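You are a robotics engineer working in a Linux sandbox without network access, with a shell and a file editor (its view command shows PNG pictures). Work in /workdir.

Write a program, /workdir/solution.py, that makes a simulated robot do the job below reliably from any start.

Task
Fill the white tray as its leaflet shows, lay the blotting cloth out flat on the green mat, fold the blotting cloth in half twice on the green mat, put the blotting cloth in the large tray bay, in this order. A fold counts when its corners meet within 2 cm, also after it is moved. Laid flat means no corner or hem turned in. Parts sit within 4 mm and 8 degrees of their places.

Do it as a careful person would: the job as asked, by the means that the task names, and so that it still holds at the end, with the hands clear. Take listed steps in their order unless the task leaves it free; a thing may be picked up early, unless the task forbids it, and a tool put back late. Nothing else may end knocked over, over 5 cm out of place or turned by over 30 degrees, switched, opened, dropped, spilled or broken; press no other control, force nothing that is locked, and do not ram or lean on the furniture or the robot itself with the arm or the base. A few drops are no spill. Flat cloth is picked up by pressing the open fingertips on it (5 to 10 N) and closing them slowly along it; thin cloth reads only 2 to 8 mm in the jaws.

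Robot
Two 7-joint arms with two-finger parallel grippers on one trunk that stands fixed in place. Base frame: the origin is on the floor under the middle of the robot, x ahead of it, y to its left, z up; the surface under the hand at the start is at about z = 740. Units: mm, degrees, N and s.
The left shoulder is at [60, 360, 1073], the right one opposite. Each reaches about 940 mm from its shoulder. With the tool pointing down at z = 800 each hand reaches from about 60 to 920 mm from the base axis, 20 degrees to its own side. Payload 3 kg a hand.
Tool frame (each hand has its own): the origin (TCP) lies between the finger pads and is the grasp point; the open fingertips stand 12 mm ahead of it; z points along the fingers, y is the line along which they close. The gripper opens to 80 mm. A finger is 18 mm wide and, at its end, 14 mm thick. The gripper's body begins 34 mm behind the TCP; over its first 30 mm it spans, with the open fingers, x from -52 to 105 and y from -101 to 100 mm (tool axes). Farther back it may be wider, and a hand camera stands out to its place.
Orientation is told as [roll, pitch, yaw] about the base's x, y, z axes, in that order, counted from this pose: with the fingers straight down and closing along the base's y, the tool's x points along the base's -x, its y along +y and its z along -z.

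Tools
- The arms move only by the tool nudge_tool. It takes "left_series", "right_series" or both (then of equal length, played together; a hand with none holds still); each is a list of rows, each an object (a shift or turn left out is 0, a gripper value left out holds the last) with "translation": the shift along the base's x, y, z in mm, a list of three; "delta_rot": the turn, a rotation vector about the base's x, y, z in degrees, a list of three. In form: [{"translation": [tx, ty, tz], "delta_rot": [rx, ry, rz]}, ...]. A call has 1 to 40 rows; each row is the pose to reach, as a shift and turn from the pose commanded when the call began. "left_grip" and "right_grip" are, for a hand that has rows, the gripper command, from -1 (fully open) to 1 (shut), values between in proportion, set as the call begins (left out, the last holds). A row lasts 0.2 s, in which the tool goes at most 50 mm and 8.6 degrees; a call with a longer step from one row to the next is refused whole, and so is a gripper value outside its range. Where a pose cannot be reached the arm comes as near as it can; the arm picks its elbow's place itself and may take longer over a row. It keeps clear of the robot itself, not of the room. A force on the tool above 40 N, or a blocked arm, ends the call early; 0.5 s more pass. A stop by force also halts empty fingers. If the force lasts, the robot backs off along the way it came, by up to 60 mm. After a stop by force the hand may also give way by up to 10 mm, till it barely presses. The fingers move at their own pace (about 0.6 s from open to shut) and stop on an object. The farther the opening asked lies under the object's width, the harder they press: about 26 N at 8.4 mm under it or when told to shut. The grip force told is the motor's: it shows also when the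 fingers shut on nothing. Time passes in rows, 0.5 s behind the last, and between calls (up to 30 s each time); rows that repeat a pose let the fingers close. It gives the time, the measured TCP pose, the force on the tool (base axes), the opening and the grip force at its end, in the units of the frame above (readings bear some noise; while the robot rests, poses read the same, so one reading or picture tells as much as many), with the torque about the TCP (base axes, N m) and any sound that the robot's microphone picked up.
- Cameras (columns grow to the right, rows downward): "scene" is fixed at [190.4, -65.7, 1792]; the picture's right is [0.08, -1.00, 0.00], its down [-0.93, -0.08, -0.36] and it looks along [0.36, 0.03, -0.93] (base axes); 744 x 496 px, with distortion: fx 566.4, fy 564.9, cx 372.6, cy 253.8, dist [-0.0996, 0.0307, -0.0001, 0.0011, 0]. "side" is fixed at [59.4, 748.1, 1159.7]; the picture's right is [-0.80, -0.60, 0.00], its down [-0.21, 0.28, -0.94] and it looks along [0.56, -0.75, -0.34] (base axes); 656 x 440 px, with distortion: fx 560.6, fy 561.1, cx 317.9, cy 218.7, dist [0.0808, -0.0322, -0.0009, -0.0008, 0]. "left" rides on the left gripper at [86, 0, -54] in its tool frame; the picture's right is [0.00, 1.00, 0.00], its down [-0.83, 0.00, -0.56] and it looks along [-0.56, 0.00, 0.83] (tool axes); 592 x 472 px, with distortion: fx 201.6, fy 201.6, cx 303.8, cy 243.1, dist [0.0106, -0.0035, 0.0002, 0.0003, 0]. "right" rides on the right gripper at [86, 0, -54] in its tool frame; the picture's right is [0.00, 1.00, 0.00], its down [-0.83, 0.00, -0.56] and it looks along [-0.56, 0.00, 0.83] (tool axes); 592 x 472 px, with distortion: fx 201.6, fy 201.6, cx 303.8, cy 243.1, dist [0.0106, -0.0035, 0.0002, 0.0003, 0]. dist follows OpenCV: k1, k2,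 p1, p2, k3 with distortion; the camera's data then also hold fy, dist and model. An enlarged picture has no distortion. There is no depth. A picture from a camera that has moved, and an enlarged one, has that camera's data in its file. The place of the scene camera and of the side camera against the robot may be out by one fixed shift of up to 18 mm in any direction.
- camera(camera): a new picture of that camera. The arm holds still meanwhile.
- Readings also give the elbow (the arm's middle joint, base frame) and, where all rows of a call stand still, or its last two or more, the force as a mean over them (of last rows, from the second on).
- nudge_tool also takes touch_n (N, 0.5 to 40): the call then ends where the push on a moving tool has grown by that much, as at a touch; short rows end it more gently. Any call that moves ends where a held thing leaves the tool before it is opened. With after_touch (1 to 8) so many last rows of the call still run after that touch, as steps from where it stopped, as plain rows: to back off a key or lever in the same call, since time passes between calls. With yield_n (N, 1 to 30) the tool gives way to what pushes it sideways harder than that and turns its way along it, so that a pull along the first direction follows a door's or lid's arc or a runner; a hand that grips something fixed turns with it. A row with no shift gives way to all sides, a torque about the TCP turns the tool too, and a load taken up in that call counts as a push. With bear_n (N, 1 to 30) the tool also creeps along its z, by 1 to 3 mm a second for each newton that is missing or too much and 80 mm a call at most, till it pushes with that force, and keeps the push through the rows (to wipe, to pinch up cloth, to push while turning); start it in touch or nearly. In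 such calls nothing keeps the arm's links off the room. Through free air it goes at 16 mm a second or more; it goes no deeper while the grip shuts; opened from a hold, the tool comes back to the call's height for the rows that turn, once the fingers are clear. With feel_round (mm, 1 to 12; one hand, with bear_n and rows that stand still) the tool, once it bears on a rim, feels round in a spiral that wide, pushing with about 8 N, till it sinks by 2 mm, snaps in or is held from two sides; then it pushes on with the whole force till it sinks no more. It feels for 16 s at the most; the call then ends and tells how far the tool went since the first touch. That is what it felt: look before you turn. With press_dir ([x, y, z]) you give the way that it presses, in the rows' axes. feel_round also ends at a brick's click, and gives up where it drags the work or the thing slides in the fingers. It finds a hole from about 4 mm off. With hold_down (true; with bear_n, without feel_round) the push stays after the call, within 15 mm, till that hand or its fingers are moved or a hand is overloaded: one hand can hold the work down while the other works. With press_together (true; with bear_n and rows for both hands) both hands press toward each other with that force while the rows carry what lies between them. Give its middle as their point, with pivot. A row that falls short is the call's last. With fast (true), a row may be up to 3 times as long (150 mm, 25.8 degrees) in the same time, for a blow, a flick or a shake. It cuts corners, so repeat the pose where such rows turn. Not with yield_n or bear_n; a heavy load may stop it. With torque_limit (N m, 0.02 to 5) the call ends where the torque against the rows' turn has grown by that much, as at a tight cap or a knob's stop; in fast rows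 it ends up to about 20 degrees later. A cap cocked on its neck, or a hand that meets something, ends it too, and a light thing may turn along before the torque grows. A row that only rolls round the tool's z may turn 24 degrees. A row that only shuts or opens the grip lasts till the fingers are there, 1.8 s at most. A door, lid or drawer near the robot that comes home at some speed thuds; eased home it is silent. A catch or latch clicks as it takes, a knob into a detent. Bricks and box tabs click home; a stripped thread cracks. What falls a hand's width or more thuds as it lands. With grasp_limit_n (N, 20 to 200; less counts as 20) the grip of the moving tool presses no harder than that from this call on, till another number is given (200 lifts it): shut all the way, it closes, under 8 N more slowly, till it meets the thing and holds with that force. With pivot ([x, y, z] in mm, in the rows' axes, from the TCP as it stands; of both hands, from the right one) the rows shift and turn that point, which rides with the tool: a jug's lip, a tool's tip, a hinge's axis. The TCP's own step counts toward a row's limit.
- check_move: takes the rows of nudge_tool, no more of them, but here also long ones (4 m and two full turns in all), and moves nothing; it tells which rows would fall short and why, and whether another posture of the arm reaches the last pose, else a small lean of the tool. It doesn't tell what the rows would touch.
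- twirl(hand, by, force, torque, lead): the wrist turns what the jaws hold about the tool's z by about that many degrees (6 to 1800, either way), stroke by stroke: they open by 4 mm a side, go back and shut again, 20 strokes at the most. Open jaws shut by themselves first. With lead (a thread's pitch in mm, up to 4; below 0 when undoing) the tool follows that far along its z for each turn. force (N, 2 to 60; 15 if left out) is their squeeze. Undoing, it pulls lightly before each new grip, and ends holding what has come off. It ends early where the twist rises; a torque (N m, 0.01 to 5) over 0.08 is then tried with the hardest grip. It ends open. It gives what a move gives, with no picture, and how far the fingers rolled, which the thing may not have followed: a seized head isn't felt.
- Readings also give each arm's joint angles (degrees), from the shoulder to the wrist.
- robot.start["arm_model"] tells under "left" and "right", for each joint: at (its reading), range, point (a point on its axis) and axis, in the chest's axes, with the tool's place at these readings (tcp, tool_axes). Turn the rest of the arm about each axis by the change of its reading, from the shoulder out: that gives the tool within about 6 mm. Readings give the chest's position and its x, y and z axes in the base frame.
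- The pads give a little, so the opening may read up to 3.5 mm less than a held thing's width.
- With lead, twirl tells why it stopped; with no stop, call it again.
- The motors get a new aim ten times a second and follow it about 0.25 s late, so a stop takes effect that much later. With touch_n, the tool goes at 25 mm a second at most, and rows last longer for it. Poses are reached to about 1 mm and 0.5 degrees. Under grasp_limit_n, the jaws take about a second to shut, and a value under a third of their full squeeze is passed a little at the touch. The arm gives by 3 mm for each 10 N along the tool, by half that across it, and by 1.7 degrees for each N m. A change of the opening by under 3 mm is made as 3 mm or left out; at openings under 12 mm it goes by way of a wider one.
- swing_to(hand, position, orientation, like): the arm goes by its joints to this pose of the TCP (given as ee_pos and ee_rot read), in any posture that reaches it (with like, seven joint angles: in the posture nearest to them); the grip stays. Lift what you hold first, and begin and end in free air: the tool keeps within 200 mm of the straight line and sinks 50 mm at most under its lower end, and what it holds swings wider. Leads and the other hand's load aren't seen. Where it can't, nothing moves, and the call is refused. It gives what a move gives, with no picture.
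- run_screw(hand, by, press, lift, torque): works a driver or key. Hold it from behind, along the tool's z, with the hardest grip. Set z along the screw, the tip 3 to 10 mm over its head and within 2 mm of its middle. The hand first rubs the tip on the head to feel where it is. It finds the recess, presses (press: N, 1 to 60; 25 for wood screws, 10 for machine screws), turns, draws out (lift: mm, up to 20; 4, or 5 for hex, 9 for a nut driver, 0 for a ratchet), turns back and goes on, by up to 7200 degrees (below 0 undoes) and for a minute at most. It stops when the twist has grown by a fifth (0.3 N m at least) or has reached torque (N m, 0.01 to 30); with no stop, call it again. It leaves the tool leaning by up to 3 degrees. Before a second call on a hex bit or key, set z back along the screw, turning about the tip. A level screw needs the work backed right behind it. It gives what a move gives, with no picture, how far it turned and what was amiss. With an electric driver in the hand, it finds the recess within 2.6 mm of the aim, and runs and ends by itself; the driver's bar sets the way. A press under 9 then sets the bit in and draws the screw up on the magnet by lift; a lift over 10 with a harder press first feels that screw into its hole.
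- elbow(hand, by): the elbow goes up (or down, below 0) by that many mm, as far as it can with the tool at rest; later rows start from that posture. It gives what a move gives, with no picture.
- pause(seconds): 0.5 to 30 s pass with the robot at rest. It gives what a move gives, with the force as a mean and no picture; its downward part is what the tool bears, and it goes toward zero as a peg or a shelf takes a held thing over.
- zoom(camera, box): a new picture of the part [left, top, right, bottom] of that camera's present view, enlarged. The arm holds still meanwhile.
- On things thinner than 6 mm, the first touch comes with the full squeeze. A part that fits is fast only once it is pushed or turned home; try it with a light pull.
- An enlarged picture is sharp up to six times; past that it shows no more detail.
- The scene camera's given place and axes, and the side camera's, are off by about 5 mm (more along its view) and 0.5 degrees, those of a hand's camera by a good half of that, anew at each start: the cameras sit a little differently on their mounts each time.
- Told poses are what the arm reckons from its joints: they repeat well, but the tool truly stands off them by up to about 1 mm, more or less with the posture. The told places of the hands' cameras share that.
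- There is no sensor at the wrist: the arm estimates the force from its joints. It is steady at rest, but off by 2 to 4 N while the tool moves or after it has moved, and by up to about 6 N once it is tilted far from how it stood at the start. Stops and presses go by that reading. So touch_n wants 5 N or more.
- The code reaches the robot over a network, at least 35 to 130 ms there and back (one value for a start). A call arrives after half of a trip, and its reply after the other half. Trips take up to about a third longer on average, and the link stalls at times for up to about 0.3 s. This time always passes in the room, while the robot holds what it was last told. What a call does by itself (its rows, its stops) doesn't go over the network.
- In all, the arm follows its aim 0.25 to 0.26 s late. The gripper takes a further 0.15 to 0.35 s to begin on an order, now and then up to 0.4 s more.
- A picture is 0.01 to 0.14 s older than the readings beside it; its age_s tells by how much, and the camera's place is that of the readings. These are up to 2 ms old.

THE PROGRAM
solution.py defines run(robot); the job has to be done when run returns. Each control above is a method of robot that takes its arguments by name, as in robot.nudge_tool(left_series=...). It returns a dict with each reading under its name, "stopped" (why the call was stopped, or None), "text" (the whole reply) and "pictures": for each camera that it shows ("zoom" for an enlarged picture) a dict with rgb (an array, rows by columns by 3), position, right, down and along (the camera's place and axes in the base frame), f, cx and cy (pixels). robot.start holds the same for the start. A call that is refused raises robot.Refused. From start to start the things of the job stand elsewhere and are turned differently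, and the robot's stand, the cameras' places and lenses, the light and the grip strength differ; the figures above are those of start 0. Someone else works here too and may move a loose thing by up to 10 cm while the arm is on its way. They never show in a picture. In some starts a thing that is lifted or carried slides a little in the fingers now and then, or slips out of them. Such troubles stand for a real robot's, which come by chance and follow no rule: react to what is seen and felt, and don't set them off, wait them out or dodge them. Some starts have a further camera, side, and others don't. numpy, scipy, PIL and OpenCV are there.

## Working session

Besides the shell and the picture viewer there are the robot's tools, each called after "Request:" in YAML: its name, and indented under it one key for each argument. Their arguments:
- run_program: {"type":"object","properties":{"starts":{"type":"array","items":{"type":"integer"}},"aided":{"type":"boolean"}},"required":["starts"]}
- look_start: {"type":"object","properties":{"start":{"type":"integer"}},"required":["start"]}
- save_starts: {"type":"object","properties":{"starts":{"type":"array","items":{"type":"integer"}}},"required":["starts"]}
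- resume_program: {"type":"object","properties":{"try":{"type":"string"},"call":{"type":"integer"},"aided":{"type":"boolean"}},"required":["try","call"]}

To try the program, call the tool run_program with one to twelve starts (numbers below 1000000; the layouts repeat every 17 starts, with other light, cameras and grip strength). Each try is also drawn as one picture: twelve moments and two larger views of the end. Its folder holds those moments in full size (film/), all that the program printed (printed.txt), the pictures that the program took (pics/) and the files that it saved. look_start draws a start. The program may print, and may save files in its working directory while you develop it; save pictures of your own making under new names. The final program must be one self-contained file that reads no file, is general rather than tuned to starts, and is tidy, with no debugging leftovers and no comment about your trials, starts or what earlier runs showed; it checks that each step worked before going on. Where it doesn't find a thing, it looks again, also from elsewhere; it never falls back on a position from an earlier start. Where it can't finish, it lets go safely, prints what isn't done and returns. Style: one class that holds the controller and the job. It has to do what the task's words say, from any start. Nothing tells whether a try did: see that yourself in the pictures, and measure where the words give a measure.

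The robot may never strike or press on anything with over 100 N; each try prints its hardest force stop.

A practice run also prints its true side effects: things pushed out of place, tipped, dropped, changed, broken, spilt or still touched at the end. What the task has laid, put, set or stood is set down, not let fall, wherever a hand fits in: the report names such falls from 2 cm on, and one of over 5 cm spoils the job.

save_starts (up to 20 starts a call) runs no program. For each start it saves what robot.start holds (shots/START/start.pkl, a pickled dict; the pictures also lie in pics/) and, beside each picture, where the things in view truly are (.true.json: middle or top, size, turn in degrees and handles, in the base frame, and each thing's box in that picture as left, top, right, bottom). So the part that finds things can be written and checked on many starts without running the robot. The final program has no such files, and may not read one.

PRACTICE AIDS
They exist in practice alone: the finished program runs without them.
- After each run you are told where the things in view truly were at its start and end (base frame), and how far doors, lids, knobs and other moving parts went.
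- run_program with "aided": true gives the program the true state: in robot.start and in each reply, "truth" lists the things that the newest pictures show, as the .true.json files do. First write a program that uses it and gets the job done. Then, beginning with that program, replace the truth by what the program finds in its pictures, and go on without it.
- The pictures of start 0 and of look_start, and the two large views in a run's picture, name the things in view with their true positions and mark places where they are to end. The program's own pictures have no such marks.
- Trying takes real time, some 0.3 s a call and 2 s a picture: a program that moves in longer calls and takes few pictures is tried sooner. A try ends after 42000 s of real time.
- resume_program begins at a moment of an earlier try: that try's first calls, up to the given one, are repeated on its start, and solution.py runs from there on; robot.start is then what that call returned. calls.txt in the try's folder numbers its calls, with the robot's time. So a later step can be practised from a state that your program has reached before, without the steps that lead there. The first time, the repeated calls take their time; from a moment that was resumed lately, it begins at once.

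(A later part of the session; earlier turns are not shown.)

```bash
cd /workdir; cat dev/p2_motion.py dev/p4_look.py dev/p7_main.py dev/t_log.py dev/t_r2.py dev/t_f4.py
```

```text
    # ---------------------------------------------------------------- moving the arms

    def pose(self, hand):
        """The measured pose of a hand."""
        rot = Rotation.from_euler("xyz", self.state[hand + "_ee_rot"], degrees=True).as_matrix()
        return np.array(self.state[hand + "_ee_pos"], float), rot @ DOWN

    def width(self, hand):
        return float(self.state[hand + "_width"])

    def roll(self, hand, point, yaw):
        """How far a yaw lies from the middle of the wrist's range at that point."""
        return wrap(yaw - heading(point - self.shoulder[hand]) - ROLL_MIDDLE[hand])

    def spare_reach(self, hand, pose):
        """How much farther the arm could stretch at that pose."""
        z = pose[1][:, 2]
        arm = pose[0] - WRIST_BACK * z - self.shoulder[hand]
        along = arm @ z
        return WRIST_REACH - np.hypot(along, norm(arm - along * z) - WRIST_SIDE)

    def reaches(self, hand, pose):
        return (self.spare_reach(hand, pose) > 0
                and abs(self.roll(hand, pose[0], yaw_and_lean(pose[1])[0])) < ROLL_SPAN)

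    def leaned(self, hand, point, yaw, lean=(0.0, 0.0), spare=4.0):
        """The pose at that point, leaning outward by no more than the arm's reach demands."""
        out = unit((point - self.shoulder[hand])[:2])
        for extra in np.arange(0.0, 45.0, 0.5):
            pose = point, tool_rot(yaw, np.asarray(lean) + extra * out)
            if self.spare_reach(hand, pose) > spare:
                break
        return pose

    def between(self, hand, a, b, shares):
        """Poses from a to b, the wrist rolling the way that its range allows."""
        (yaw_a, lean_a), (yaw_b, lean_b) = yaw_and_lean(a[1]), yaw_and_lean(b[1])
        swing = heading(b[0] - self.shoulder[hand]) - heading(a[0] - self.shoulder[hand])
        by = self.roll(hand, b[0], yaw_b) - self.roll(hand, a[0], yaw_a) + swing
        if abs(wrap(by)) < 15:
            by = wrap(by)
        return [(a[0] + s * (b[0] - a[0]), tool_rot(yaw_a + s * by, lean_a + s * (lean_b - lean_a)))
                for s in shares]

    def row_count(self, hand, a, b, step):
        probe = [a] + self.between(hand, a, b, np.arange(1, 9) / 8)
        angle = sum(norm(turn_vector(q[1] @ p[1].T)) for p, q in zip(probe, probe[1:]))
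        return int(max(1, np.ceil(norm(b[0] - a[0]) / step), np.ceil(angle / 7.8)))

    def route(self, hand, goals, step):
        """Rows that lead from the commanded pose through the goals."""
        path = [self.aim[hand]]
        for goal in goals:
            count = self.row_count(hand, path[-1], goal, step)
            path += self.between(hand, path[-1], goal, np.arange(1, count + 1) / count)
        return path[1:]

    def rows(self, hand, path):
        point, rot = self.aim[hand]
        return [{"translation": (p - point).tolist(), "delta_rot": turn_vector(r @ rot.T).tolist()}
                for p, r in path]

    def play(self, paths, opening=None, **options):
        """Run the hands through their paths together. Returns False if they did not get to the end."""
        count = max(len(path) for path in paths.values())
        paths = {h: [self.aim[h]] + path + path[-1:] * (count - len(path)) for h, path in paths.items()}
        fine = {h: [] for h in paths}
        for i in range(count):
            pieces = max(self.row_count(h, p[i], p[i + 1], 49.0) for h, p in paths.items())
            for h, p in paths.items():
                fine[h] += self.between(h, p[i], p[i + 1], np.arange(1, pieces + 1) / pieces)
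        if opening is not None:
            options.update({h + "_grip": float(np.clip(1 - opening / 40, -1, 1)) for h in paths})
        total = len(next(iter(fine.values())))
        size = int(np.ceil(total / np.ceil(total / 40)))
        for first in range(0, total, size):
            part = {h: path[first:first + size] for h, path in fine.items()}
            series = {h + "_series": self.rows(h, path) for h, path in part.items()}
            self.state = self.robot.nudge_tool(**series, **options)
            stopped = self.state["stopped"] is not None
            stopped |= any(norm(self.pose(h)[0] - path[-1][0]) > 14 for h, path in part.items())
            stopped |= "out of reach" in self.state["text"]
            for h, path in part.items():
                self.aim[h] = self.pose(h) if stopped else path[-1]
            if stopped:
                return False
        return True

    def move(self, goals, step=45.0, **options):
        """Move hands straight to a pose, or through a list of poses."""
        paths = {h: self.route(h, g if isinstance(g, list) else [g], step) for h, g in goals.items()}
        return self.play(paths, **options)

    def shift(self, hands, by, step=45.0, **options):
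        return self.move({h: (self.aim[h][0] + by, self.aim[h][1]) for h in hands}, step, **options)

    def grip(self, hands, opening, rows=1):
        """Open the jaws to a width, or shut them (0), standing still."""
        self.play({h: [self.aim[h]] * rows for h in hands}, opening, grasp_limit_n=40)

    def travel(self, goals, height=BENCH + 170, **options):
        """Go up, across and down to the goals."""
        routes = {}
        for hand, goal in goals.items():
            point, rot = self.aim[hand]
            routes[hand] = [goal]
            if goal[0][2] < height:
                routes[hand].insert(0, (self.above(goal[0], height), goal[1]))
            if point[2] < height:
                routes[hand].insert(0, (self.above(point, height), rot))
        return self.move(routes, 48.0, **options)

    @staticmethod
    def above(point, height):
        return at_height(point, height)

    def park(self, hands=HANDS):
        """Take hands out of the scene camera's view of the bench."""
        goals = {}
        for hand in hands:
            point = np.array(PARK[hand])
            if norm(self.aim[hand][0] - point) > 20:
                yaw = heading(point - self.shoulder[hand]) + ROLL_MIDDLE[hand]
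                now = self.roll(hand, self.aim[hand][0], yaw_and_lean(self.aim[hand][1])[0])
                goals[hand] = point, tool_rot(yaw + np.clip(now, -70, 70))
        if goals and not self.travel(goals):
            for hand, goal in goals.items():
                self.raise_elbows([hand])
                self.travel({hand: goal})
        self.raise_elbows(hands)

    def raise_elbows(self, hands=HANDS):
        """Bring elbows that have drifted sideways back up, the tools at rest."""
        for hand in hands:
            point, rot = self.pose(hand)
            side = unit(np.cross(UP, point - WRIST_BACK * rot[:, 2] - self.shoulder[hand]))
            if abs((self.state[hand + "_elbow"] - self.shoulder[hand]) @ side) > 110:
                self.state = self.robot.elbow(hand=hand, by=300)


    # ---------------------------------------------------------------- looking

    def view(self, camera, picture):
        """A picture with its camera's place, corrected as far as that is known."""
        rgb = picture["rgb"].astype(np.float32)
        view = corrected({
            "camera": camera, "rgb": rgb, "white": self.white.get(camera, np.full(3, rgb.mean())),
            "hidden": np.zeros(rgb.shape[:2], bool), "shades": {},
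            "told": (np.array(picture["position"]), np.c_[picture["right"], picture["down"], picture["along"]]),
            "mount": self.pose(camera)[1] if camera in HANDS else np.eye(3),
            "lens": np.zeros(5) if picture.get("dist") is None else picture["dist"],
            "focal": np.array([picture["f"], picture.get("fy") or picture["f"]]),
            "centre": np.array([picture["cx"], picture["cy"]])}, self.errors[camera])
        if camera not in HANDS:
            return view
        boxes, pose = gripper_boxes(self.width(camera)), self.pose(camera)
        finger = np.array([corner for box in boxes[:3] for corner in product(*box.T)])
        view["hidden"][int(project(view, carry(pose, boxes[3, 1] * [1, 0, 1]))[1]):] = True
        return hiding(view, [carry(pose, finger * [1, side, 1]) for side in (1, -1)])

    def look(self, camera):
        return self.view(camera, self.robot.camera(camera=camera)["pictures"][camera])

    def zoom(self, middle, half, tiles=1):
        """Enlarged scene pictures that together show the bench within half of the middle."""
        scene = self.view("scene", self.overview)
        size = np.array(scene["rgb"].shape[1::-1])
        corners = project(scene, at_height(middle, BENCH) + rectangle(*np.multiply(half, [2, 2]), 10, step=50)[:, :3])
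        low, high = corners.min(axis=0).clip(0, size - 40), corners.max(axis=0).clip(40, size)
        views, part = [], (high - low) / tiles
        for place in product(range(tiles), repeat=2):
            box = np.r_[(low + part * place - 4).clip(0), (low + part * place + part + 4).clip(0, size)]
            reply = self.robot.zoom(camera="scene", box=box.astype(int).tolist())
            views.append(self.view("scene", reply["pictures"]["zoom"]))
        return views

    def look_from(self, hand, point, yaw=0.0):
        """A picture from a hand whose fingertips stand at that point."""
        self.park([other(hand)])
        self.travel({hand: self.tips(hand, point, yaw)}, opening=80)
        return self.look(hand)

    def look_at(self, point):
        hand = "left" if point[1] > -20 else "right"
        return self.look_from(hand, at_height(point, BENCH + 170) - [60, 0, 0])

    def calibrate(self):
        """Find mat and tray, and from views of both work out how each camera sits and tints."""
        for aside in (290, 170, 420, 290):
            self.park()
            self.errors = {camera: np.zeros(6) for camera in self.errors}
            self.overview = self.robot.camera(camera="scene")["pictures"]["scene"]
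            scene = [self.view("scene", self.overview)]
            told = search(scene, "mat", np.array([550, -200, BENCH]), (280, 550), range(-4, 5))[1]
            told = fit(scene, "mat", told, (12, 6, 3, 2), leeway=(20, 0, 0))[0]
            middle, views = np.array([np.clip(told[0] - 20, 450, 560), told[1], BENCH]), []
            for hand, y, yaws in (("left", aside + 20, (0, -90, -170)), ("right", 130, (0, 90, 170))):
                views += [self.look_from(hand, middle + [0, y, 228], yaw) for yaw in yaws]
            self.park()
            mat = fit(views[3:], "mat", search(views[3:4], "mat", at_height(told, BENCH), 50, range(-2, 3))[1])
            self.errors["scene"][:3] = mat[0] - told
            beside = mat[0] + [-20, aside, 0]
            views += self.zoom(mat[0], 240) + self.zoom(beside, 250)
            errors, poses = fit_cameras(views, {"mat": mat}, self.errors)
            chosen = views[0], views[3], views[-1]
            poses["tray"] = max((search([corrected(view, errors[view["camera"]])], "tray", beside, 160, range(0, 360, 2))
                                 for view in chosen), key=lambda found: found[0])[1]
            errors, poses = fit_cameras(views, poses, errors)
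            chosen = [corrected(view, errors[view["camera"]]) for view in chosen]
            if all(agreement([view], "tray", poses["tray"]) > 0.68 for view in chosen):
                floor = carry(poses["tray"], rectangle(100, 100, TRAY_FLOOR, BAY)[:, :3])
                for view in chosen:
                    colours = sample(view["rgb"], project(view, floor)[None])[0]
                    self.white[view["camera"]] = np.nanmedian(colours, axis=0) * BENCH_TO_TRAY
                self.errors, self.things, self.tray_home = errors, poses, poses["tray"]
                return
        raise Unfinished("the mat and the tray were not found")

    def may_lie(self, thing, points):
        """Where a thing is to be sought: the leaflet behind the tray, all else in front of the leaflet."""
        ahead = local(self.things["mat"], points)
        if thing == "tray":
            return ahead[..., 0] < 250
        if thing == "leaflet":
            return (ahead[..., 0] > 170) & (ahead[..., 1] > 250) & (beyond_tray(self.things["tray"], points) > 15)
        return local(self.things["leaflet"], points)[..., 0] < 10

    def sightings(self, thing):
        """Ever wider looks for a thing, each giving its pose or None."""
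        known, allowed = self.things.get(thing), partial(self.may_lie, thing)
        level = [0, 0, 8 * (thing == "brush")]
        if known is not None:
            yield find(self.scene, thing, known[0], 25, heading(known[1][:, 0]))
        if thing != "cup":
            yield find(self.scene, thing, carry(self.things["mat"], WORK_MIDDLE) + level, WORK_HALF, allowed=allowed)
        if known is not None:
            yield find([self.look_at(known[0])], thing, known[0], 25)
        for spot in carry(self.things["mat"], [[170, 570, 0], [170, 330, 0], [0, 500, 0], [50, 100, 0]]):
            yield find([self.look_at(spot)], thing, spot + level, 200, allowed=allowed)

    def survey(self, *names):
        """Take new pictures of the bench and find these things anew."""
        self.park()
        self.scene = self.zoom(carry(self.things["mat"], WORK_MIDDLE), WORK_HALF, tiles=2)
        for thing in names:
            pose = next((pose for pose in self.sightings(thing) if pose is not None), None)
            if pose is None:
                raise Unfinished(f"the {thing} was not found")
            self.remember(thing, pose)

    def remember(self, thing, pose):
        """Note a thing's pose; what has been put in the tray goes with it."""
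        tray = self.things["tray"]
        if thing == "tray":
            if norm(pose[0] - tray[0]) > 15:
                self.tray_home = pose
            for part in self.filled:
                self.things[part] = chain(pose, chain(inverse(tray), self.things[part]))
        if thing in ("tray", "plate", "cup"):
            raised = thing != "tray" and beyond_tray(tray, pose[0]) == 0
            pose = placed(*pose[0][:2], heading(pose[1][:, 0]), BENCH + TRAY_FLOOR * raised)
        self.things[thing] = pose

    def still_there(self, view, thing):
        """Take a thing's pose from a hand's view; False if it is not where it was thought to be."""
        before = self.things[thing]
        if thing == "tray":
            cloth = cv2.dilate((shade(view, "teal") > 0.35).astype(np.uint8), np.ones((3, 3), np.uint8))
            view = hiding(view, [carry(self.things[part], SOLIDS[part]) for part in ("plate", "cup")])
            view["hidden"] |= cloth > 0
        pose = fit([view], thing, before, leeway=(0.3 * (thing == "tray"), 0, 0))
        if thing in ("plate", "cup") and agreement([view], thing, pose) < 0.62:
            pose = fit([view], thing, pose, (8, 5, 2.5, 1.5), leeway=(4, 6, 6) if thing == "plate" else (3, 0, 0))
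        if agreement([view], thing, pose) < 0.42:
            pose = find([view], thing, before[0], 125, heading(before[1][:, 0]), partial(self.may_lie, thing))
            if pose is None:
                raise Unfinished(f"the {thing} was lost from sight")
        self.remember(thing, pose)
        return norm((pose[0] - before[0])[:2]) < 7

    def measure_brush(self):
        """The brush may rest on other things: views from two sides give its height and slope."""
        pose = self.things["brush"]
        hand = "left" if pose[0][1] > -20 else "right"
        side = 1 if hand == "left" else -1
        foot = at_height(carry(pose, [-25, 0, 0]), BENCH)
        aside = 140 * side * (side * pose[1][0, 0] * pose[1][1, 0] > 0.2)
        views = [self.look_from(hand, foot + [-60, aside, 100]), self.look_from(hand, foot + [-15, 0, 140], -90 * side)]
        for reaches in ((14, 8, 4, 2), (4, 2, 1.5)):
            pose = tip_first(views, fit(views + self.scene, "brush", pose, reaches, leeway=(12, 0, 6)))
        if min(agreement([view], "brush", pose) for view in views) < 0.4:
            raise Unfinished("the brush was lost from sight")
        self.things["brush"] = pose

    def see_cloth(self, middle=None):
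        """The cloth's outline, sought near the middle if one is given and else on the whole bench."""
        self.park()
        outline = None if middle is None else cloth_outline(self.zoom(middle, 210), middle, 260)
        if outline is None or np.abs(outline - middle).max() > 200:
            self.survey("tray")
            middle = carry(self.things["mat"], WORK_MIDDLE)
            outline = cloth_outline(self.scene, middle, WORK_HALF)
        for spot in carry(self.things["mat"], [[0, 550, 0], [0, 0, 0], [0, 280, 0]]):
            if outline is None:
                outline = cloth_outline([self.look_at(spot)], spot, 260)
        if outline is None:
            raise Unfinished("the cloth was not found")
        self.cloth = outline
        return outline

    def corners(self, outline):
        """An outline's corners: near left, near right, far right, far left."""
        ways = np.array([[-1, 1, 0], [-1, -1, 0], [1, -1, 0], [1, 1, 0]]) @ self.things["mat"][1].T
        return [outline[np.argmax(outline @ way)] + way * 0.7 for way in ways]

    def edge_point(self, point, outward):
        """Where a finger's width of the cloth ends, going outward along a line through the point."""
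        offsets = self.cloth - point
        return point + outward * (offsets[np.abs(offsets @ np.cross(UP, outward)) < 10] @ outward).max()

    def check_cloth(self, hand):
        """Make sure with a hand's camera that the cloth's edges near that hand are where they were."""
        view, outline = self.look(hand), self.cloth + UP
        inward = np.cross(UP, np.roll(outline, -8, axis=0) - np.roll(outline, 8, axis=0))
        inward /= np.linalg.norm(inward, axis=1, keepdims=True) + 1e-9
        inside, outside = (sample(shade(view, "teal"), project(view, outline + k * inward)[None])[0] for k in (6, -6))
        seen = np.isfinite(inside - outside) & (np.linalg.norm((outline - view["place"])[:, :2], axis=1) < 100)
        share = ((inside - outside)[seen] > 0.15).mean() if seen.any() else 1.0
        if share < 0.75: print('cloth share', round(share, 2))
        if share < 0.5:
            raise Unfinished("the cloth has been moved")

    # ---------------------------------------------------------------- the job

    def __init__(self, robot):
        self.robot, self.state = robot, robot.start
        self.aim = {hand: self.pose(hand) for hand in HANDS}
        self.shoulder = {"left": np.array([60.0, 360.0, 1073.0]), "right": np.array([60.0, -360.0, 1073.0])}
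        self.errors = {camera: np.zeros(6) for camera in ("scene", *HANDS)}
        self.white, self.things, self.scene, self.filled = {}, {}, [], []
        self.overview, self.tray_home, self.cloth, self.rest_shifted = None, None, None, False
    NM={'tray':'build-up tray','plate':'welled mixing plate','cup':'rinsing cup','brush':'build-up brush','rest':'wooden brush rest','cloth':'blotting cloth'}
    def tr(self):
        return {t['name']:t for t in self.robot.camera(camera='scene').get('truth',[])}
    def wrap_log(self,name,f):
        g=getattr(self,name)
        def w(*a,**k):
            r=g(*a,**k); m=f(r,*a,**k)
            if m: print(m)
            return r
        setattr(self,name,w)
    def log_parts(self):
        np.set_printoptions(suppress=True,precision=1)
        def err(t):
            T=self.tr().get(self.NM[t]); p=self.things[t]
            return None if T is None else (local(p,T['centre'])-[0,0,{'plate':7.5,'cup':25}.get(t,0)]).round(1).tolist()
        self.wrap_log('measure_brush',lambda r:(e:=err('brush')) and norm(e)>1.3 and f"mb {e}")
        self.wrap_log('rake',lambda r,t,*a:f"rake {t} {r}")
        self.wrap_log('plan',lambda r,t,p:f"plan {t} none" if r is None else t=='brush' and f"plan {r[0][0]} s{-(r[2][0]-[0,0,8])@r[2][1][:,0]:.0f} lean{yaw_and_lean(r[1][1])[1].round().tolist()}")
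        def off(r,t):
            p=chain(inverse(self.things['tray']),self.things[t])[0]-PLACES[t]
            return (1.5<norm(p[:2])<30) and f"off {t} {p.round(1).tolist()} err {err(t)}"
        self.wrap_log('misplaced',off)
    def end_parts(self):
        T=self.tr(); tr=T['build-up tray']; tr=placed(*tr['centre'][:2],tr['yaw'])
        print('END',[(local(tr,T[self.NM[k]]['centre'])-PLACES[k]-[0,0,{'plate':7.5,'cup':25}.get(k,0)]).round().astype(int).tolist() for k in PLACES if self.NM[k] in T],self.state['time_s'])
    def rep(self,tag):
        """truth of the cloth after see_cloth"""
        import pickle
        t=self.tr().get('blotting cloth'); C=np.array(t['own_corners'],float); D=np.linalg.norm(C[:,None]-C,axis=2); K=np.array(self.corners(self.cloth))
        self.kept=getattr(self,'kept',[])+[(tag,self.cloth,t)]; pickle.dump((self.kept,self.things,self.errors,self.white),open('kept.pkl','wb')); pickle.dump({k:getattr(self,k) for k in ('things','errors','white','overview','tray_home','filled')},open('job.pkl','wb'))
        I=lambda a:str(np.round(a).astype(int).tolist()).replace(' ','')
        seen=I([norm(K[i]-K[i-1]) for i in range(4)])
        if tag=='flat': print(tag,t['lies_open'],seen,round(area(self.cloth)/270**2,3),'z',t['top_z'])
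        elif tag=='strip': print(tag,I(C[0]-C[3]) if D[0,3]<D[0,1] else I(C[0]-C[1]),I(C[1]-C[2]) if D[0,3]<D[0,1] else I(C[3]-C[2]),seen)
        else: print(tag,round(D.max()),I(C-[*C.mean(0)[:2],BENCH]),seen,t['top_z'])
    def run(self):
        import traceback
        try:
            self.restore(); self.see_cloth(self.cloth_place())
            self.fold_over(); self.see_cloth(self.cloth_place()); self.rep('packet')
            self.put_away(); self.see_cloth(carry(self.things['tray'],[*BAY,0])); self.rep('bay')
        except Exception as e:
            print(traceback.format_exc()[-400:] if not isinstance(e,Unfinished) else e)
    def unroll(self,hand,pin,along,yaw,tilt=4.0):
        rot=tool_rot(yaw,along[:2]*tilt); y=rot[:,1]*np.sign(rot[:,1]@along)
        at=lambda w,z=0:(pin+UP*z+y*w/2-TIP*rot[:,2],rot)
        self.move({hand:at(0,50)},20,opening=0)
        self.move({hand:[at(0,16),at(0)]},8)
        for w in (16,32,48,64,80): self.move({hand:at(w)},4,opening=w)
        self.shift([hand],UP*50,12)
    def fold_over(self):
        V=self.V; hand='right'
        nl,nr,fr,fl=self.corners(self.cloth); k=V['k']; left,right=nl+(fl-nl)*k,nr+(fr-nr)*k; along=unit(right-left); yaw=heading(along)+270
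        left,right=self.edge_point(left,-along),self.edge_point(right,along)
        self.take_end(hand,left,along); print('w',self.width(hand))
        start=left+along*(END_PINCH-6)+UP*4; held=END_PINCH-4; L=norm(right-left)
        end=right-along*(held+V['back'])+UP*V['low']; d=norm((end-start)[:2]); h=V['arc']
        way=[(0,4),(3,14),(h*.4,h*.62),(h*.8,h*.92),(h*1.3,h),(d-h*1.1,h),(d-h*.55,h*.8),(d-8,V['low']+10),(d,V['low'])]
        go=lambda way:self.carry_cloth([{hand:p} for p in self.route(hand,[self.tips(hand,at_height(start+along*s,BENCH+z),yaw) for s,z in way],10)])
        go(way[:5]); self.look(hand); go(way[5:])
        self.shift([hand],-UP*(V['low']-1),4)
        for w in (16,32,48): self.shift([hand],along*8,4,opening=w)
        self.shift([hand],UP*50,12); self.look(hand)
        self.see_cloth((left+right)/2); self.rep('loose')
        self.travel({hand:self.tips(hand,right-along*80+UP*70,yaw)})
        self.unroll(hand,right-along*92+UP*0.5,along,yaw); self.look(hand)
        return (left+right)/2
    def run(self):
        import traceback
        self.V=dict(arc=45,low=8,back=2,k=.45)
        try:
            self.calibrate(); self.survey('tray','leaflet','rest',*PLACES); self.see_cloth(); self.make_room(); self.survey('tray')
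            K=self.corners(self.see_cloth()); self.lay_out(K[1],K[2]); self.see_cloth(self.cloth_place()); self.rep('flat')
            K=self.corners(self.cloth); self.lay_out(K[2],K[3]); self.see_cloth(self.cloth_place()); self.rep('flat')
            self.fold_across(); self.see_cloth(self.cloth_place()); self.rep('strip')
            self.see_cloth(self.fold_over()); self.rep('packet')
        except Exception as e:
            print(traceback.format_exc()[-400:] if not isinstance(e,Unfinished) else e)
```

```bash
cd /workdir; cat dev/p3_vision.py dev/p1_shapes.py
```

```text
def flipped(edges):
    return edges * [1, 1, 1, -1, -1, -1]


def brush_side(side):
    """One flank of the brush's yellow handle, which thickens toward the tip (+x)."""
    s = np.arange(-82.0, 29.0, 3.0)
    radius = np.interp(s, [-85, -60, -30, 0, 31], [2.6, 3.3, 3.95, 4.5, 4.5])
    return np.c_[s, side * radius, 0 * s, 0 * s - side, 0 * s, 0 * s]


BENCH_TO_TRAY = np.array([0.79, 0.815, 0.835])   # colour of the bench against the tray's floor

# What each thing looks like: a shade (see below), the height of its chief edges, and its edges,
# each running with the brighter side on its left.
LOOKS = {
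    "mat": ("grey", 0.0, flipped(rectangle(*MAT_SIZE, 0, step=8, trim=10))),
    "tray": ("grey", TRAY_WALL, np.vstack([
        rectangle(204, 310, TRAY_WALL, trim=6), flipped(rectangle(196, 302, TRAY_WALL, trim=6)),
        line((-92, -47, 13.5), (92, -47, 13.5)), line((92, -43, 13.5), (-92, -43, 13.5)),
        rectangle(98, 68, 8.5, POCKET, 6, 10), circle(30, 10.5, RING, 30)])),
    "plate": ("blue", 15.0, np.vstack([
        rectangle(85, 55, 15, step=2, trim=7),
        *(circle(10.3, 15, (u, v), 14) for u in (-27, 0, 27) for v in (-12.5, 12.5))])),
    "cup": ("metal", 50.0, np.vstack([flipped(circle(23.8, 50, count=60)), circle(25.2, 50, count=20)])),
    "brush": ("yellow", 0.0, np.vstack([
        brush_side(1), brush_side(-1),
        line((-85, 1.2, 0), (-85, -1.2, 0), 0.5), line((31, -2.5, 0), (31, 2.5, 0), 1)])),
    "rest": ("brown", 7.0, rectangle(115, 32, 6, step=3, trim=4)),
    "leaflet": ("grey", 0.0, np.vstack([
        line((0, 205, 1), (0, -205, 1)),
        line((3, -210, 5), (20, -210, 35), 2), line((20, 210, 35), (3, 210, 5), 2)])),
}


def shade(view, name):
    """A picture in which one kind of surface is bright; colours count with the bench as (1, 1, 1)."""
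    if name not in view["shades"]:
        r, g, b = np.moveaxis(view["rgb"] / view["white"], 2, 0)
        level = (r + g + b) / 3 + 0.08
        image = {
            "grey": lambda: np.log(level),
            "metal": lambda: np.log(level.clip(0, 1.25)),
            "blue": lambda: ((b - np.maximum(r, g)) / level * 6).clip(0, 1) * (1.05 - level).clip(0.2),
            "yellow": lambda: ((np.minimum(r, g) - b) / level.clip(0.75) - 0.2).clip(0, 0.8),
            "brown": lambda: ((r - b) / level).clip(0, 0.6),
            "teal": lambda: np.minimum((g - r - (b - g).clip(0)) / level * 3.6, (b - 0.3) / 0.55).clip(0, 1),
        }[name]()
        image = cv2.GaussianBlur(image.astype(np.float32), (0, 0), 0.7)
        image[view["hidden"]] = np.nan
        view["shades"][name] = image
    return view["shades"][name]


def hiding(view, solids):
    """The view without what these solids, each given by points, cover in it."""
    hidden = view["hidden"].astype(np.uint8)
    for points in solids:
        cv2.fillConvexPoly(hidden, cv2.convexHull(project(view, points).clip(-4000, 4000).astype(np.int32)), 1)
    return dict(view, hidden=hidden > 0, shades={})


def corrected(view, error):
    """The view with its camera shifted and turned on its mount."""
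    place, axes = view["told"]
    mount = view["mount"]
    return dict(view, place=place + mount @ error[:3], axes=turn(mount @ error[3:]) @ axes)


def project(view, points):
    """Pixels (column, row) of points in the base frame."""
    x, y, z = np.moveaxis((points - view["place"]) @ view["axes"], -1, 0)
    x, y = x / np.maximum(z, 1), y / np.maximum(z, 1)
    k1, k2, p1, p2, k3 = view["lens"]
    r = np.minimum(x * x + y * y, 4)
    gain = 1 + k1 * r + k2 * r ** 2 + k3 * r ** 3
    bent = [x * gain + 2 * p1 * x * y + p2 * (r + 2 * x * x), y * gain + p1 * (r + 2 * y * y) + 2 * p2 * x * y]
    return np.stack(bent, -1) * view["focal"] + view["centre"]


def pixel_size(view, point):
    return max(20.0, float((point - view["place"]) @ view["axes"][:, 2])) / view["focal"][0]


def sample(image, pixels):
    pixels = pixels.astype(np.float32)
    return cv2.remap(image, pixels[..., 0], pixels[..., 1], cv2.INTER_LINEAR, borderValue=np.nan)


def top_view(views, name, middle, half, cell):
    """A shade as seen from straight above on the middle's level, and the point that each cell shows."""
    steps = [np.arange(-int(h / cell), int(h / cell) + 1) * cell for h in np.broadcast_to(half, 2)]
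    grid = middle + np.stack(np.meshgrid(*steps, 0.0, indexing="ij"), -1)[:, :, 0]
    top = np.full(grid.shape[:2], np.nan, np.float32)
    for view in views:
        image, blur = shade(view, name), 0.4 * cell / pixel_size(view, middle)
        if blur > 0.6:
            image = cv2.GaussianBlur(image, (0, 0), blur)
        top = np.where(np.isnan(top), sample(image, project(view, grid)), top)
    return top, grid


def search(views, thing, middle, half, yaws, allowed=None):
    """The level pose near the middle at which a thing's edges best match the views, and its score."""
    name, height, edges = LOOKS[thing]
    size = np.linalg.norm(edges[:, :2], axis=1).max()
    cell = 1.0 if size < 100 else 2.0
    rim = int(size / cell) + 1
    top, grid = top_view(views, name, middle + UP * height, np.add(half, rim * cell), cell)
    slope = np.nan_to_num(np.stack(np.gradient(cv2.GaussianBlur(top, (0, 0), 0.8)), -1))
    slope = (slope / (np.linalg.norm(slope, axis=2, keepdims=True) + 0.04)).astype(np.float32)
    grid, best = grid[rim:-rim, rim:-rim], (-1.0, None)
    weight = 1.0 if allowed is None else allowed(grid)
    for yaw in yaws:
        rot, pattern = turn(UP * yaw), np.zeros((2 * rim + 1, 2 * rim + 1, 2), np.float32)
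        cells = np.round(edges[:, :3] @ rot.T / cell).astype(int) + rim
        np.add.at(pattern, (cells[:, 0], cells[:, 1]), np.cross(UP, edges[:, 3:] @ rot.T)[:, :2])
        scores = cv2.matchTemplate(slope, pattern, cv2.TM_CCORR) / len(edges) * weight
        peak = np.unravel_index(scores.argmax(), scores.shape)
        if scores[peak] > best[0]:
            best = float(scores[peak]), placed(*grid[peak][:2], yaw, middle[2])
    return best


def edges_seen(view, thing, pose):
    """A thing's edges in its own frame; the plate's rim shows only on the sides away from the camera."""
    edges = LOOKS[thing][2]
    if thing != "plate":
        return edges
    rim = (np.abs(edges[:, :2]) > [42, 27]).any(axis=1)
    facing = (np.cross(edges[:, 3:], UP) * (local(pose, view["place"]) - edges[:, :3])).sum(axis=1) > 0
    return edges[~(rim & facing)]


def edge_hits(view, thing, pose, reach):
    """Where edges really lie, up to reach from their places: points, pixels, normals, pixels a mm, share seen."""
    edges = edges_seen(view, thing, pose)
    points, way = edges[:, :3], edges[:, 3:]
    pixels, ahead, left = (project(view, carry(pose, points + step)) for step in (0, way, np.cross(UP, way)))
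    along = (ahead - pixels) / (np.linalg.norm(ahead - pixels, axis=1, keepdims=True) + 1e-9)
    normals = along[:, ::-1] * [1, -1]
    scale = np.abs(((left - pixels) * normals).sum(axis=1))
    limit = np.clip(reach * scale, 1.5, 60)
    steps = np.arange(-2 * int(limit.max()) - 5, 2 * int(limit.max()) + 6) / 2
    across = pixels[:, None] + steps[:, None] * normals[:, None]
    profile = sum(sample(shade(view, LOOKS[thing][0]), across + k * along[:, None]) for k in (-1, 0, 1)) / 3
    rise, steps = profile[:, 4:] - profile[:, :-4], steps[2:-2]
    within = np.abs(steps) <= limit[:, None]
    visible = (np.isfinite(rise) | ~within).all(axis=1)
    rise = np.nan_to_num(rise)
    peak = np.where(within, rise, -1).argmax(axis=1).clip(1, len(steps) - 2)
    before, top, after = (rise[np.arange(len(rise)), peak + k] for k in (-1, 0, 1))
    offset = steps[peak] + 0.25 * (before - after) / np.minimum(before - 2 * top + after, -1e-6)
    good = visible & (top > 0.03) & (top >= np.maximum(before, after))
    return points[good], (pixels + offset[:, None] * normals)[good], normals[good], scale[good], visible.mean()


def misfit(view, pose, hits, slack):
    """How far the edges lie from their hits, in units of slack (mm), or of a pixel where that is more."""
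    points, pixels, normals, scale, _ = hits
    return ((project(view, carry(pose, points)) - pixels) * normals).sum(axis=1) / np.maximum(0.8, slack * scale)


def agreement(views, thing, pose):
    """The share of a thing's visible edges that the views bear out."""
    close = seen = 0.0
    for view in views:
        hits = edge_hits(view, thing, pose, 3.0)
        close += (np.abs(misfit(view, pose, hits, 0.8)) < 1.1).sum() / len(edges_seen(view, thing, pose))
        seen += hits[-1]
    return close / max(seen, 0.35)


def nudged(pose, by):
    """A pose shifted by x, y, z, then rolled, pitched and yawed."""
    return pose[0] + by[:3], turn(UP * by[5]) @ pose[1] @ turn([by[3], by[4], 0])


def fit(views, thing, pose, reaches=(5.0, 2.5, 1.5), leeway=(0.0, 0.0, 0.0)):
    """Fit a thing's pose to its edges in the views; leeway tells how far it may rise, roll and pitch."""
    spread, by = np.array([10, 10, *leeway, 10]) + 1e-3, np.zeros(6)
    for reach in reaches:
        hits = [edge_hits(view, thing, nudged(pose, by), reach) for view in views]
        by = spread * least_squares(
            lambda x: np.concatenate([x] + [misfit(view, nudged(pose, x * spread), hit, reach / 4)
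                                            for view, hit in zip(views, hits)]),
            by / spread, loss="cauchy", max_nfev=20).x
    return nudged(pose, by)


def tip_first(views, pose):
    """The brush's pose, turned end for end if ferrule and tuft show beyond the handle's other end."""
    def contrast(pose):
        spots = carry(pose, [[(s, y, 0) for s in range(38, 78, 2)] for y in (0, -8, 8)])
        levels = np.hstack([sample(shade(view, "grey"), project(view, spots)) for view in views])
        return np.nanmean(np.append(np.abs(levels[1:] - levels[0]).min(axis=0), 0))

    return max(pose, (carry(pose, [-54, 0, 0]), pose[1] @ turn(UP * 180)), key=contrast)


def find(views, thing, middle, half, yaw=None, allowed=None):
    """A thing's pose within half of the middle, turned about as told or any way; None if it isn't there."""
    step, period = {"tray": (3, 360), "brush": (2, 360), "cup": (360, 360), "leaflet": (1, 0)}.get(thing, (4, 180))
    if thing == "leaflet":
        yaws = range(-20, 21)
    elif yaw is None or thing == "cup":
        yaws = range(0, period, step)
    else:
        yaws = yaw + step * np.arange(-(30 // step), 30 // step + 1)
    pose = fit(views, thing, search(views, thing, middle, half, yaws, allowed)[1])
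    if thing == "brush":
        pose = fit(views, thing, tip_first(views, pose))
    return pose if agreement(views, thing, pose) > 0.58 else None


def fit_cameras(views, poses, errors):
    """Fit the cameras' errors and the things' poses together, so that all views agree."""
    cameras, things = list(errors), list(poses)
    spread = np.concatenate([[15] * 3 + [0.6] * 3 if c == "scene" else [3] * 3 + [0.35] * 3 for c in cameras]
                            + [[20, 20, 3]] * len(things))
    x = np.concatenate([errors[c] for c in cameras] + [np.zeros(3)] * len(things)) / spread

    def unpack(x):
        found = dict(zip(cameras, (x * spread)[:6 * len(cameras)].reshape(-1, 6)))
        moves = (x * spread)[6 * len(cameras):].reshape(-1, 3)
        return found, {thing: nudged(poses[thing], np.insert(by, 2, [0, 0, 0])) for thing, by in zip(things, moves)}

    def pairs(x):
        found, moved = unpack(x)
        for view in views:
            view = corrected(view, found[view["camera"]])
            yield from ((view, thing, pose) for thing, pose in moved.items())

    for reach in (12.0, 7.0, 4.0, 2.5, 1.5, 1.5):
        hits = [edge_hits(*pair, reach) for pair in pairs(x)]
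        x = least_squares(
            lambda x: np.concatenate([x] + [misfit(view, pose, hit, reach / 4)
                                            for (view, _, pose), hit in zip(pairs(x), hits)]),
            x, loss="cauchy", max_nfev=12).x
    return unpack(x)


def cloth_outline(views, middle, half, height=1.0):
    """The outline of the largest cloth-coloured patch near the middle, anticlockwise; None if there is none."""
    top, grid = top_view(views, "teal", at_height(middle, BENCH + height), half, 0.7)
    mask = (cv2.GaussianBlur(np.nan_to_num(top), (0, 0), 1.2) > 0.5).astype(np.uint8)
    mask = cv2.morphologyEx(mask, cv2.MORPH_CLOSE, np.ones((5, 5), np.uint8))
    contours = cv2.findContours(mask, cv2.RETR_EXTERNAL, cv2.CHAIN_APPROX_NONE)[0]
    cells = max(contours, key=cv2.contourArea, default=None)
    if cells is None or cv2.contourArea(cells) < 12000:
        return None
    outline = grid[cells[:, 0, 1], cells[:, 0, 0]] - UP * height
    return outline if area(outline) > 0 else outline[::-1]


def cloth_end(view, point, outward, reach):
    """How far beyond a point the cloth ends along a line, within reach of it; 0 if no end shows."""
    steps = np.arange(-reach, reach, 0.5)
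    spots = point + steps[:, None, None] * outward + np.arange(-10, 11, 2)[:, None] * np.cross(UP, outward)
    profile = np.nan_to_num(sample(shade(view, "teal"), project(view, spots))).mean(axis=1)
    return float(steps[profile > 0.08 + 0.45 * profile.max()].max()) if profile.max() > 0.3 else 0.0


def area(outline):
    return np.cross(outline, np.roll(outline, -1, axis=0))[:, 2].sum() / 2


def placed(x, y, yaw, z=BENCH):
    """The pose of a thing that stands level."""
    return np.array([x, y, z], float), turn(UP * yaw)


def carry(pose, points):
    """Points of a thing's own frame, in the base frame."""
    return np.asarray(points, float) @ pose[1].T + pose[0]


def local(pose, points):
    return (np.asarray(points, float) - pose[0]) @ pose[1]


def chain(a, b):
    """Pose b, given in the frame of pose a, in the base frame."""
    return carry(a, b[0]), a[1] @ b[1]


def inverse(pose):
    return -pose[0] @ pose[1], pose[1].T


def line(a, b, step=4.0):
    """Points along a line, each followed by the line's direction."""
    a, b = np.array(a, float), np.array(b, float)
    count = max(2, int(round(norm(b - a) / step)) + 1)
    return np.c_[np.linspace(a, b, count), np.tile(unit(b - a), (count, 1))]


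def rectangle(length, width, z, centre=(0.0, 0.0), step=4.0, trim=0.0):
    """A level rectangle, run round anticlockwise."""
    corners = np.array([[-1, -1, 0], [1, -1, 0], [1, 1, 0], [-1, 1, 0]]) * [length / 2, width / 2, 0]
    corners = corners + [*centre, z]
    sides = zip(corners, np.roll(corners, -1, axis=0))
    return np.vstack([line(a + trim * unit(b - a), b - trim * unit(b - a), step) for a, b in sides])


def circle(radius, z, centre=(0.0, 0.0), count=40):
    angle = np.arange(count) * 2 * np.pi / count
    c, s = np.cos(angle), np.sin(angle)
    return np.c_[centre[0] + radius * c, centre[1] + radius * s, 0 * c + z, -s, c, 0 * c]


def hull_points(*outlines):
    return np.vstack(outlines)[:, :3]


# The things in their own frames (origin in the middle of the underside).
TRAY_SIZE, TRAY_FLOOR, TRAY_WALL = (204.0, 310.0), 4.0, 13.7
POCKET, RING, BAY = (-40.0, -84.0), (58.0, -84.0), (0.0, 54.0)
PLACES = {"plate": (*POCKET, TRAY_FLOOR), "cup": (*RING, TRAY_FLOOR), "brush": (0.0, -134.5, 22.8)}
MAT_SIZE = (390.0, 400.0)
WORK_MIDDLE, WORK_HALF = (90.0, 250.0, 0.0), (320.0, 480.0)   # the bench's working area, from the mat
LEAFLET_SLOPE = 0.565
SOLIDS = {
    "tray": hull_points(
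        rectangle(204, 310, TRAY_WALL), rectangle(196, 302, TRAY_WALL),
        rectangle(196, 4, TRAY_WALL, (0, -45)), rectangle(98, 68, 8.5, POCKET), circle(30, 10.5, RING),
        *(rectangle(8, 25, z, (u, -134.5)) for u in (-60, 35) for z in (15, 25))),
    "plate": hull_points(*(rectangle(85, 55, z) for z in (1, 8, 15)), rectangle(55, 28, 15)),
    "cup": hull_points(*(circle(22.5 + z / 20, z) for z in (1, 10, 20, 30, 40, 50)), circle(12, 50)),
    "rest": hull_points(rectangle(115, 32, 7),
                        *(rectangle(10, 30, z, (u, 0)) for u in (-47, 47) for z in (15, 25))),
    "brush": hull_points(*(line((-85, y, z), (85, y, z)) for y, z in ((-4, 0), (4, 0), (0, 4), (0, -4)))),
    "leaflet": hull_points(*(line((z * LEAFLET_SLOPE, -210, z), (z * LEAFLET_SLOPE, 210, z), 8)
                             for z in range(0, 265, 8))),
}


# For each part: its width in the jaws, their opening to take it, and their opening to let it go.
JAWS = {"plate": (55, 70, 63), "cup": (49, 72, 62), "brush": (8, 20, 14)}


def beyond_tray(tray, points):
    """How far points lie outside the outline of a tray at that pose."""
    return np.linalg.norm((np.abs(local(tray, points)[..., :2]) - np.divide(TRAY_SIZE, 2)).clip(0), axis=-1)


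def gripper_boxes(opening):
    """The gripper as boxes (low corner, high corner) in its tool frame, for y >= 0; fingers first."""
    half = opening / 2
    return np.array([
        [[-9, half, -8], [9, half + 14.5, TIP]],
        [[-10, half, -24], [10, half + 21, -8]],
        [[-11, half, -36], [11, half + 26, -24]],
        [[-15, 0, -43], [15, 98, -35]],
        [[-20, 0, -113], [20, 103, -43]],
        [[-56, 0, -86], [-20, 20, -46]],
        [[20, 0, -90], [110, 14, -50]],
        [[-50, 0, -260], [50, 50, -113]]], float)


def clearance(pose, opening, points):
    """Least distance between the gripper and the points; negative where they reach into it."""
    near = local(pose, points)
    near = near[(np.abs(near[:, :2]) < 150).all(axis=1)]
    if not len(near):
        return 40.0
    near[:, 1] = np.abs(near[:, 1])
    boxes = gripper_boxes(opening)
    gaps = np.maximum(boxes[:, None, 0] - near, near - boxes[:, None, 1])
    inside = gaps.max(axis=2)
    return min(40.0, float(np.where(inside < 0, inside, np.linalg.norm(gaps.clip(0), axis=2)).min()))


def lowest(pose, opening):
    """Heights of the fingers' lowest point and of the body's."""
    boxes, up = gripper_boxes(opening), pose[1][2].copy()
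    up[1] = -abs(up[1])
    heights = pose[0][2] + np.minimum(boxes[:, 0] * up, boxes[:, 1] * up).sum(axis=1)
    return heights[0], heights[2:].min()
```

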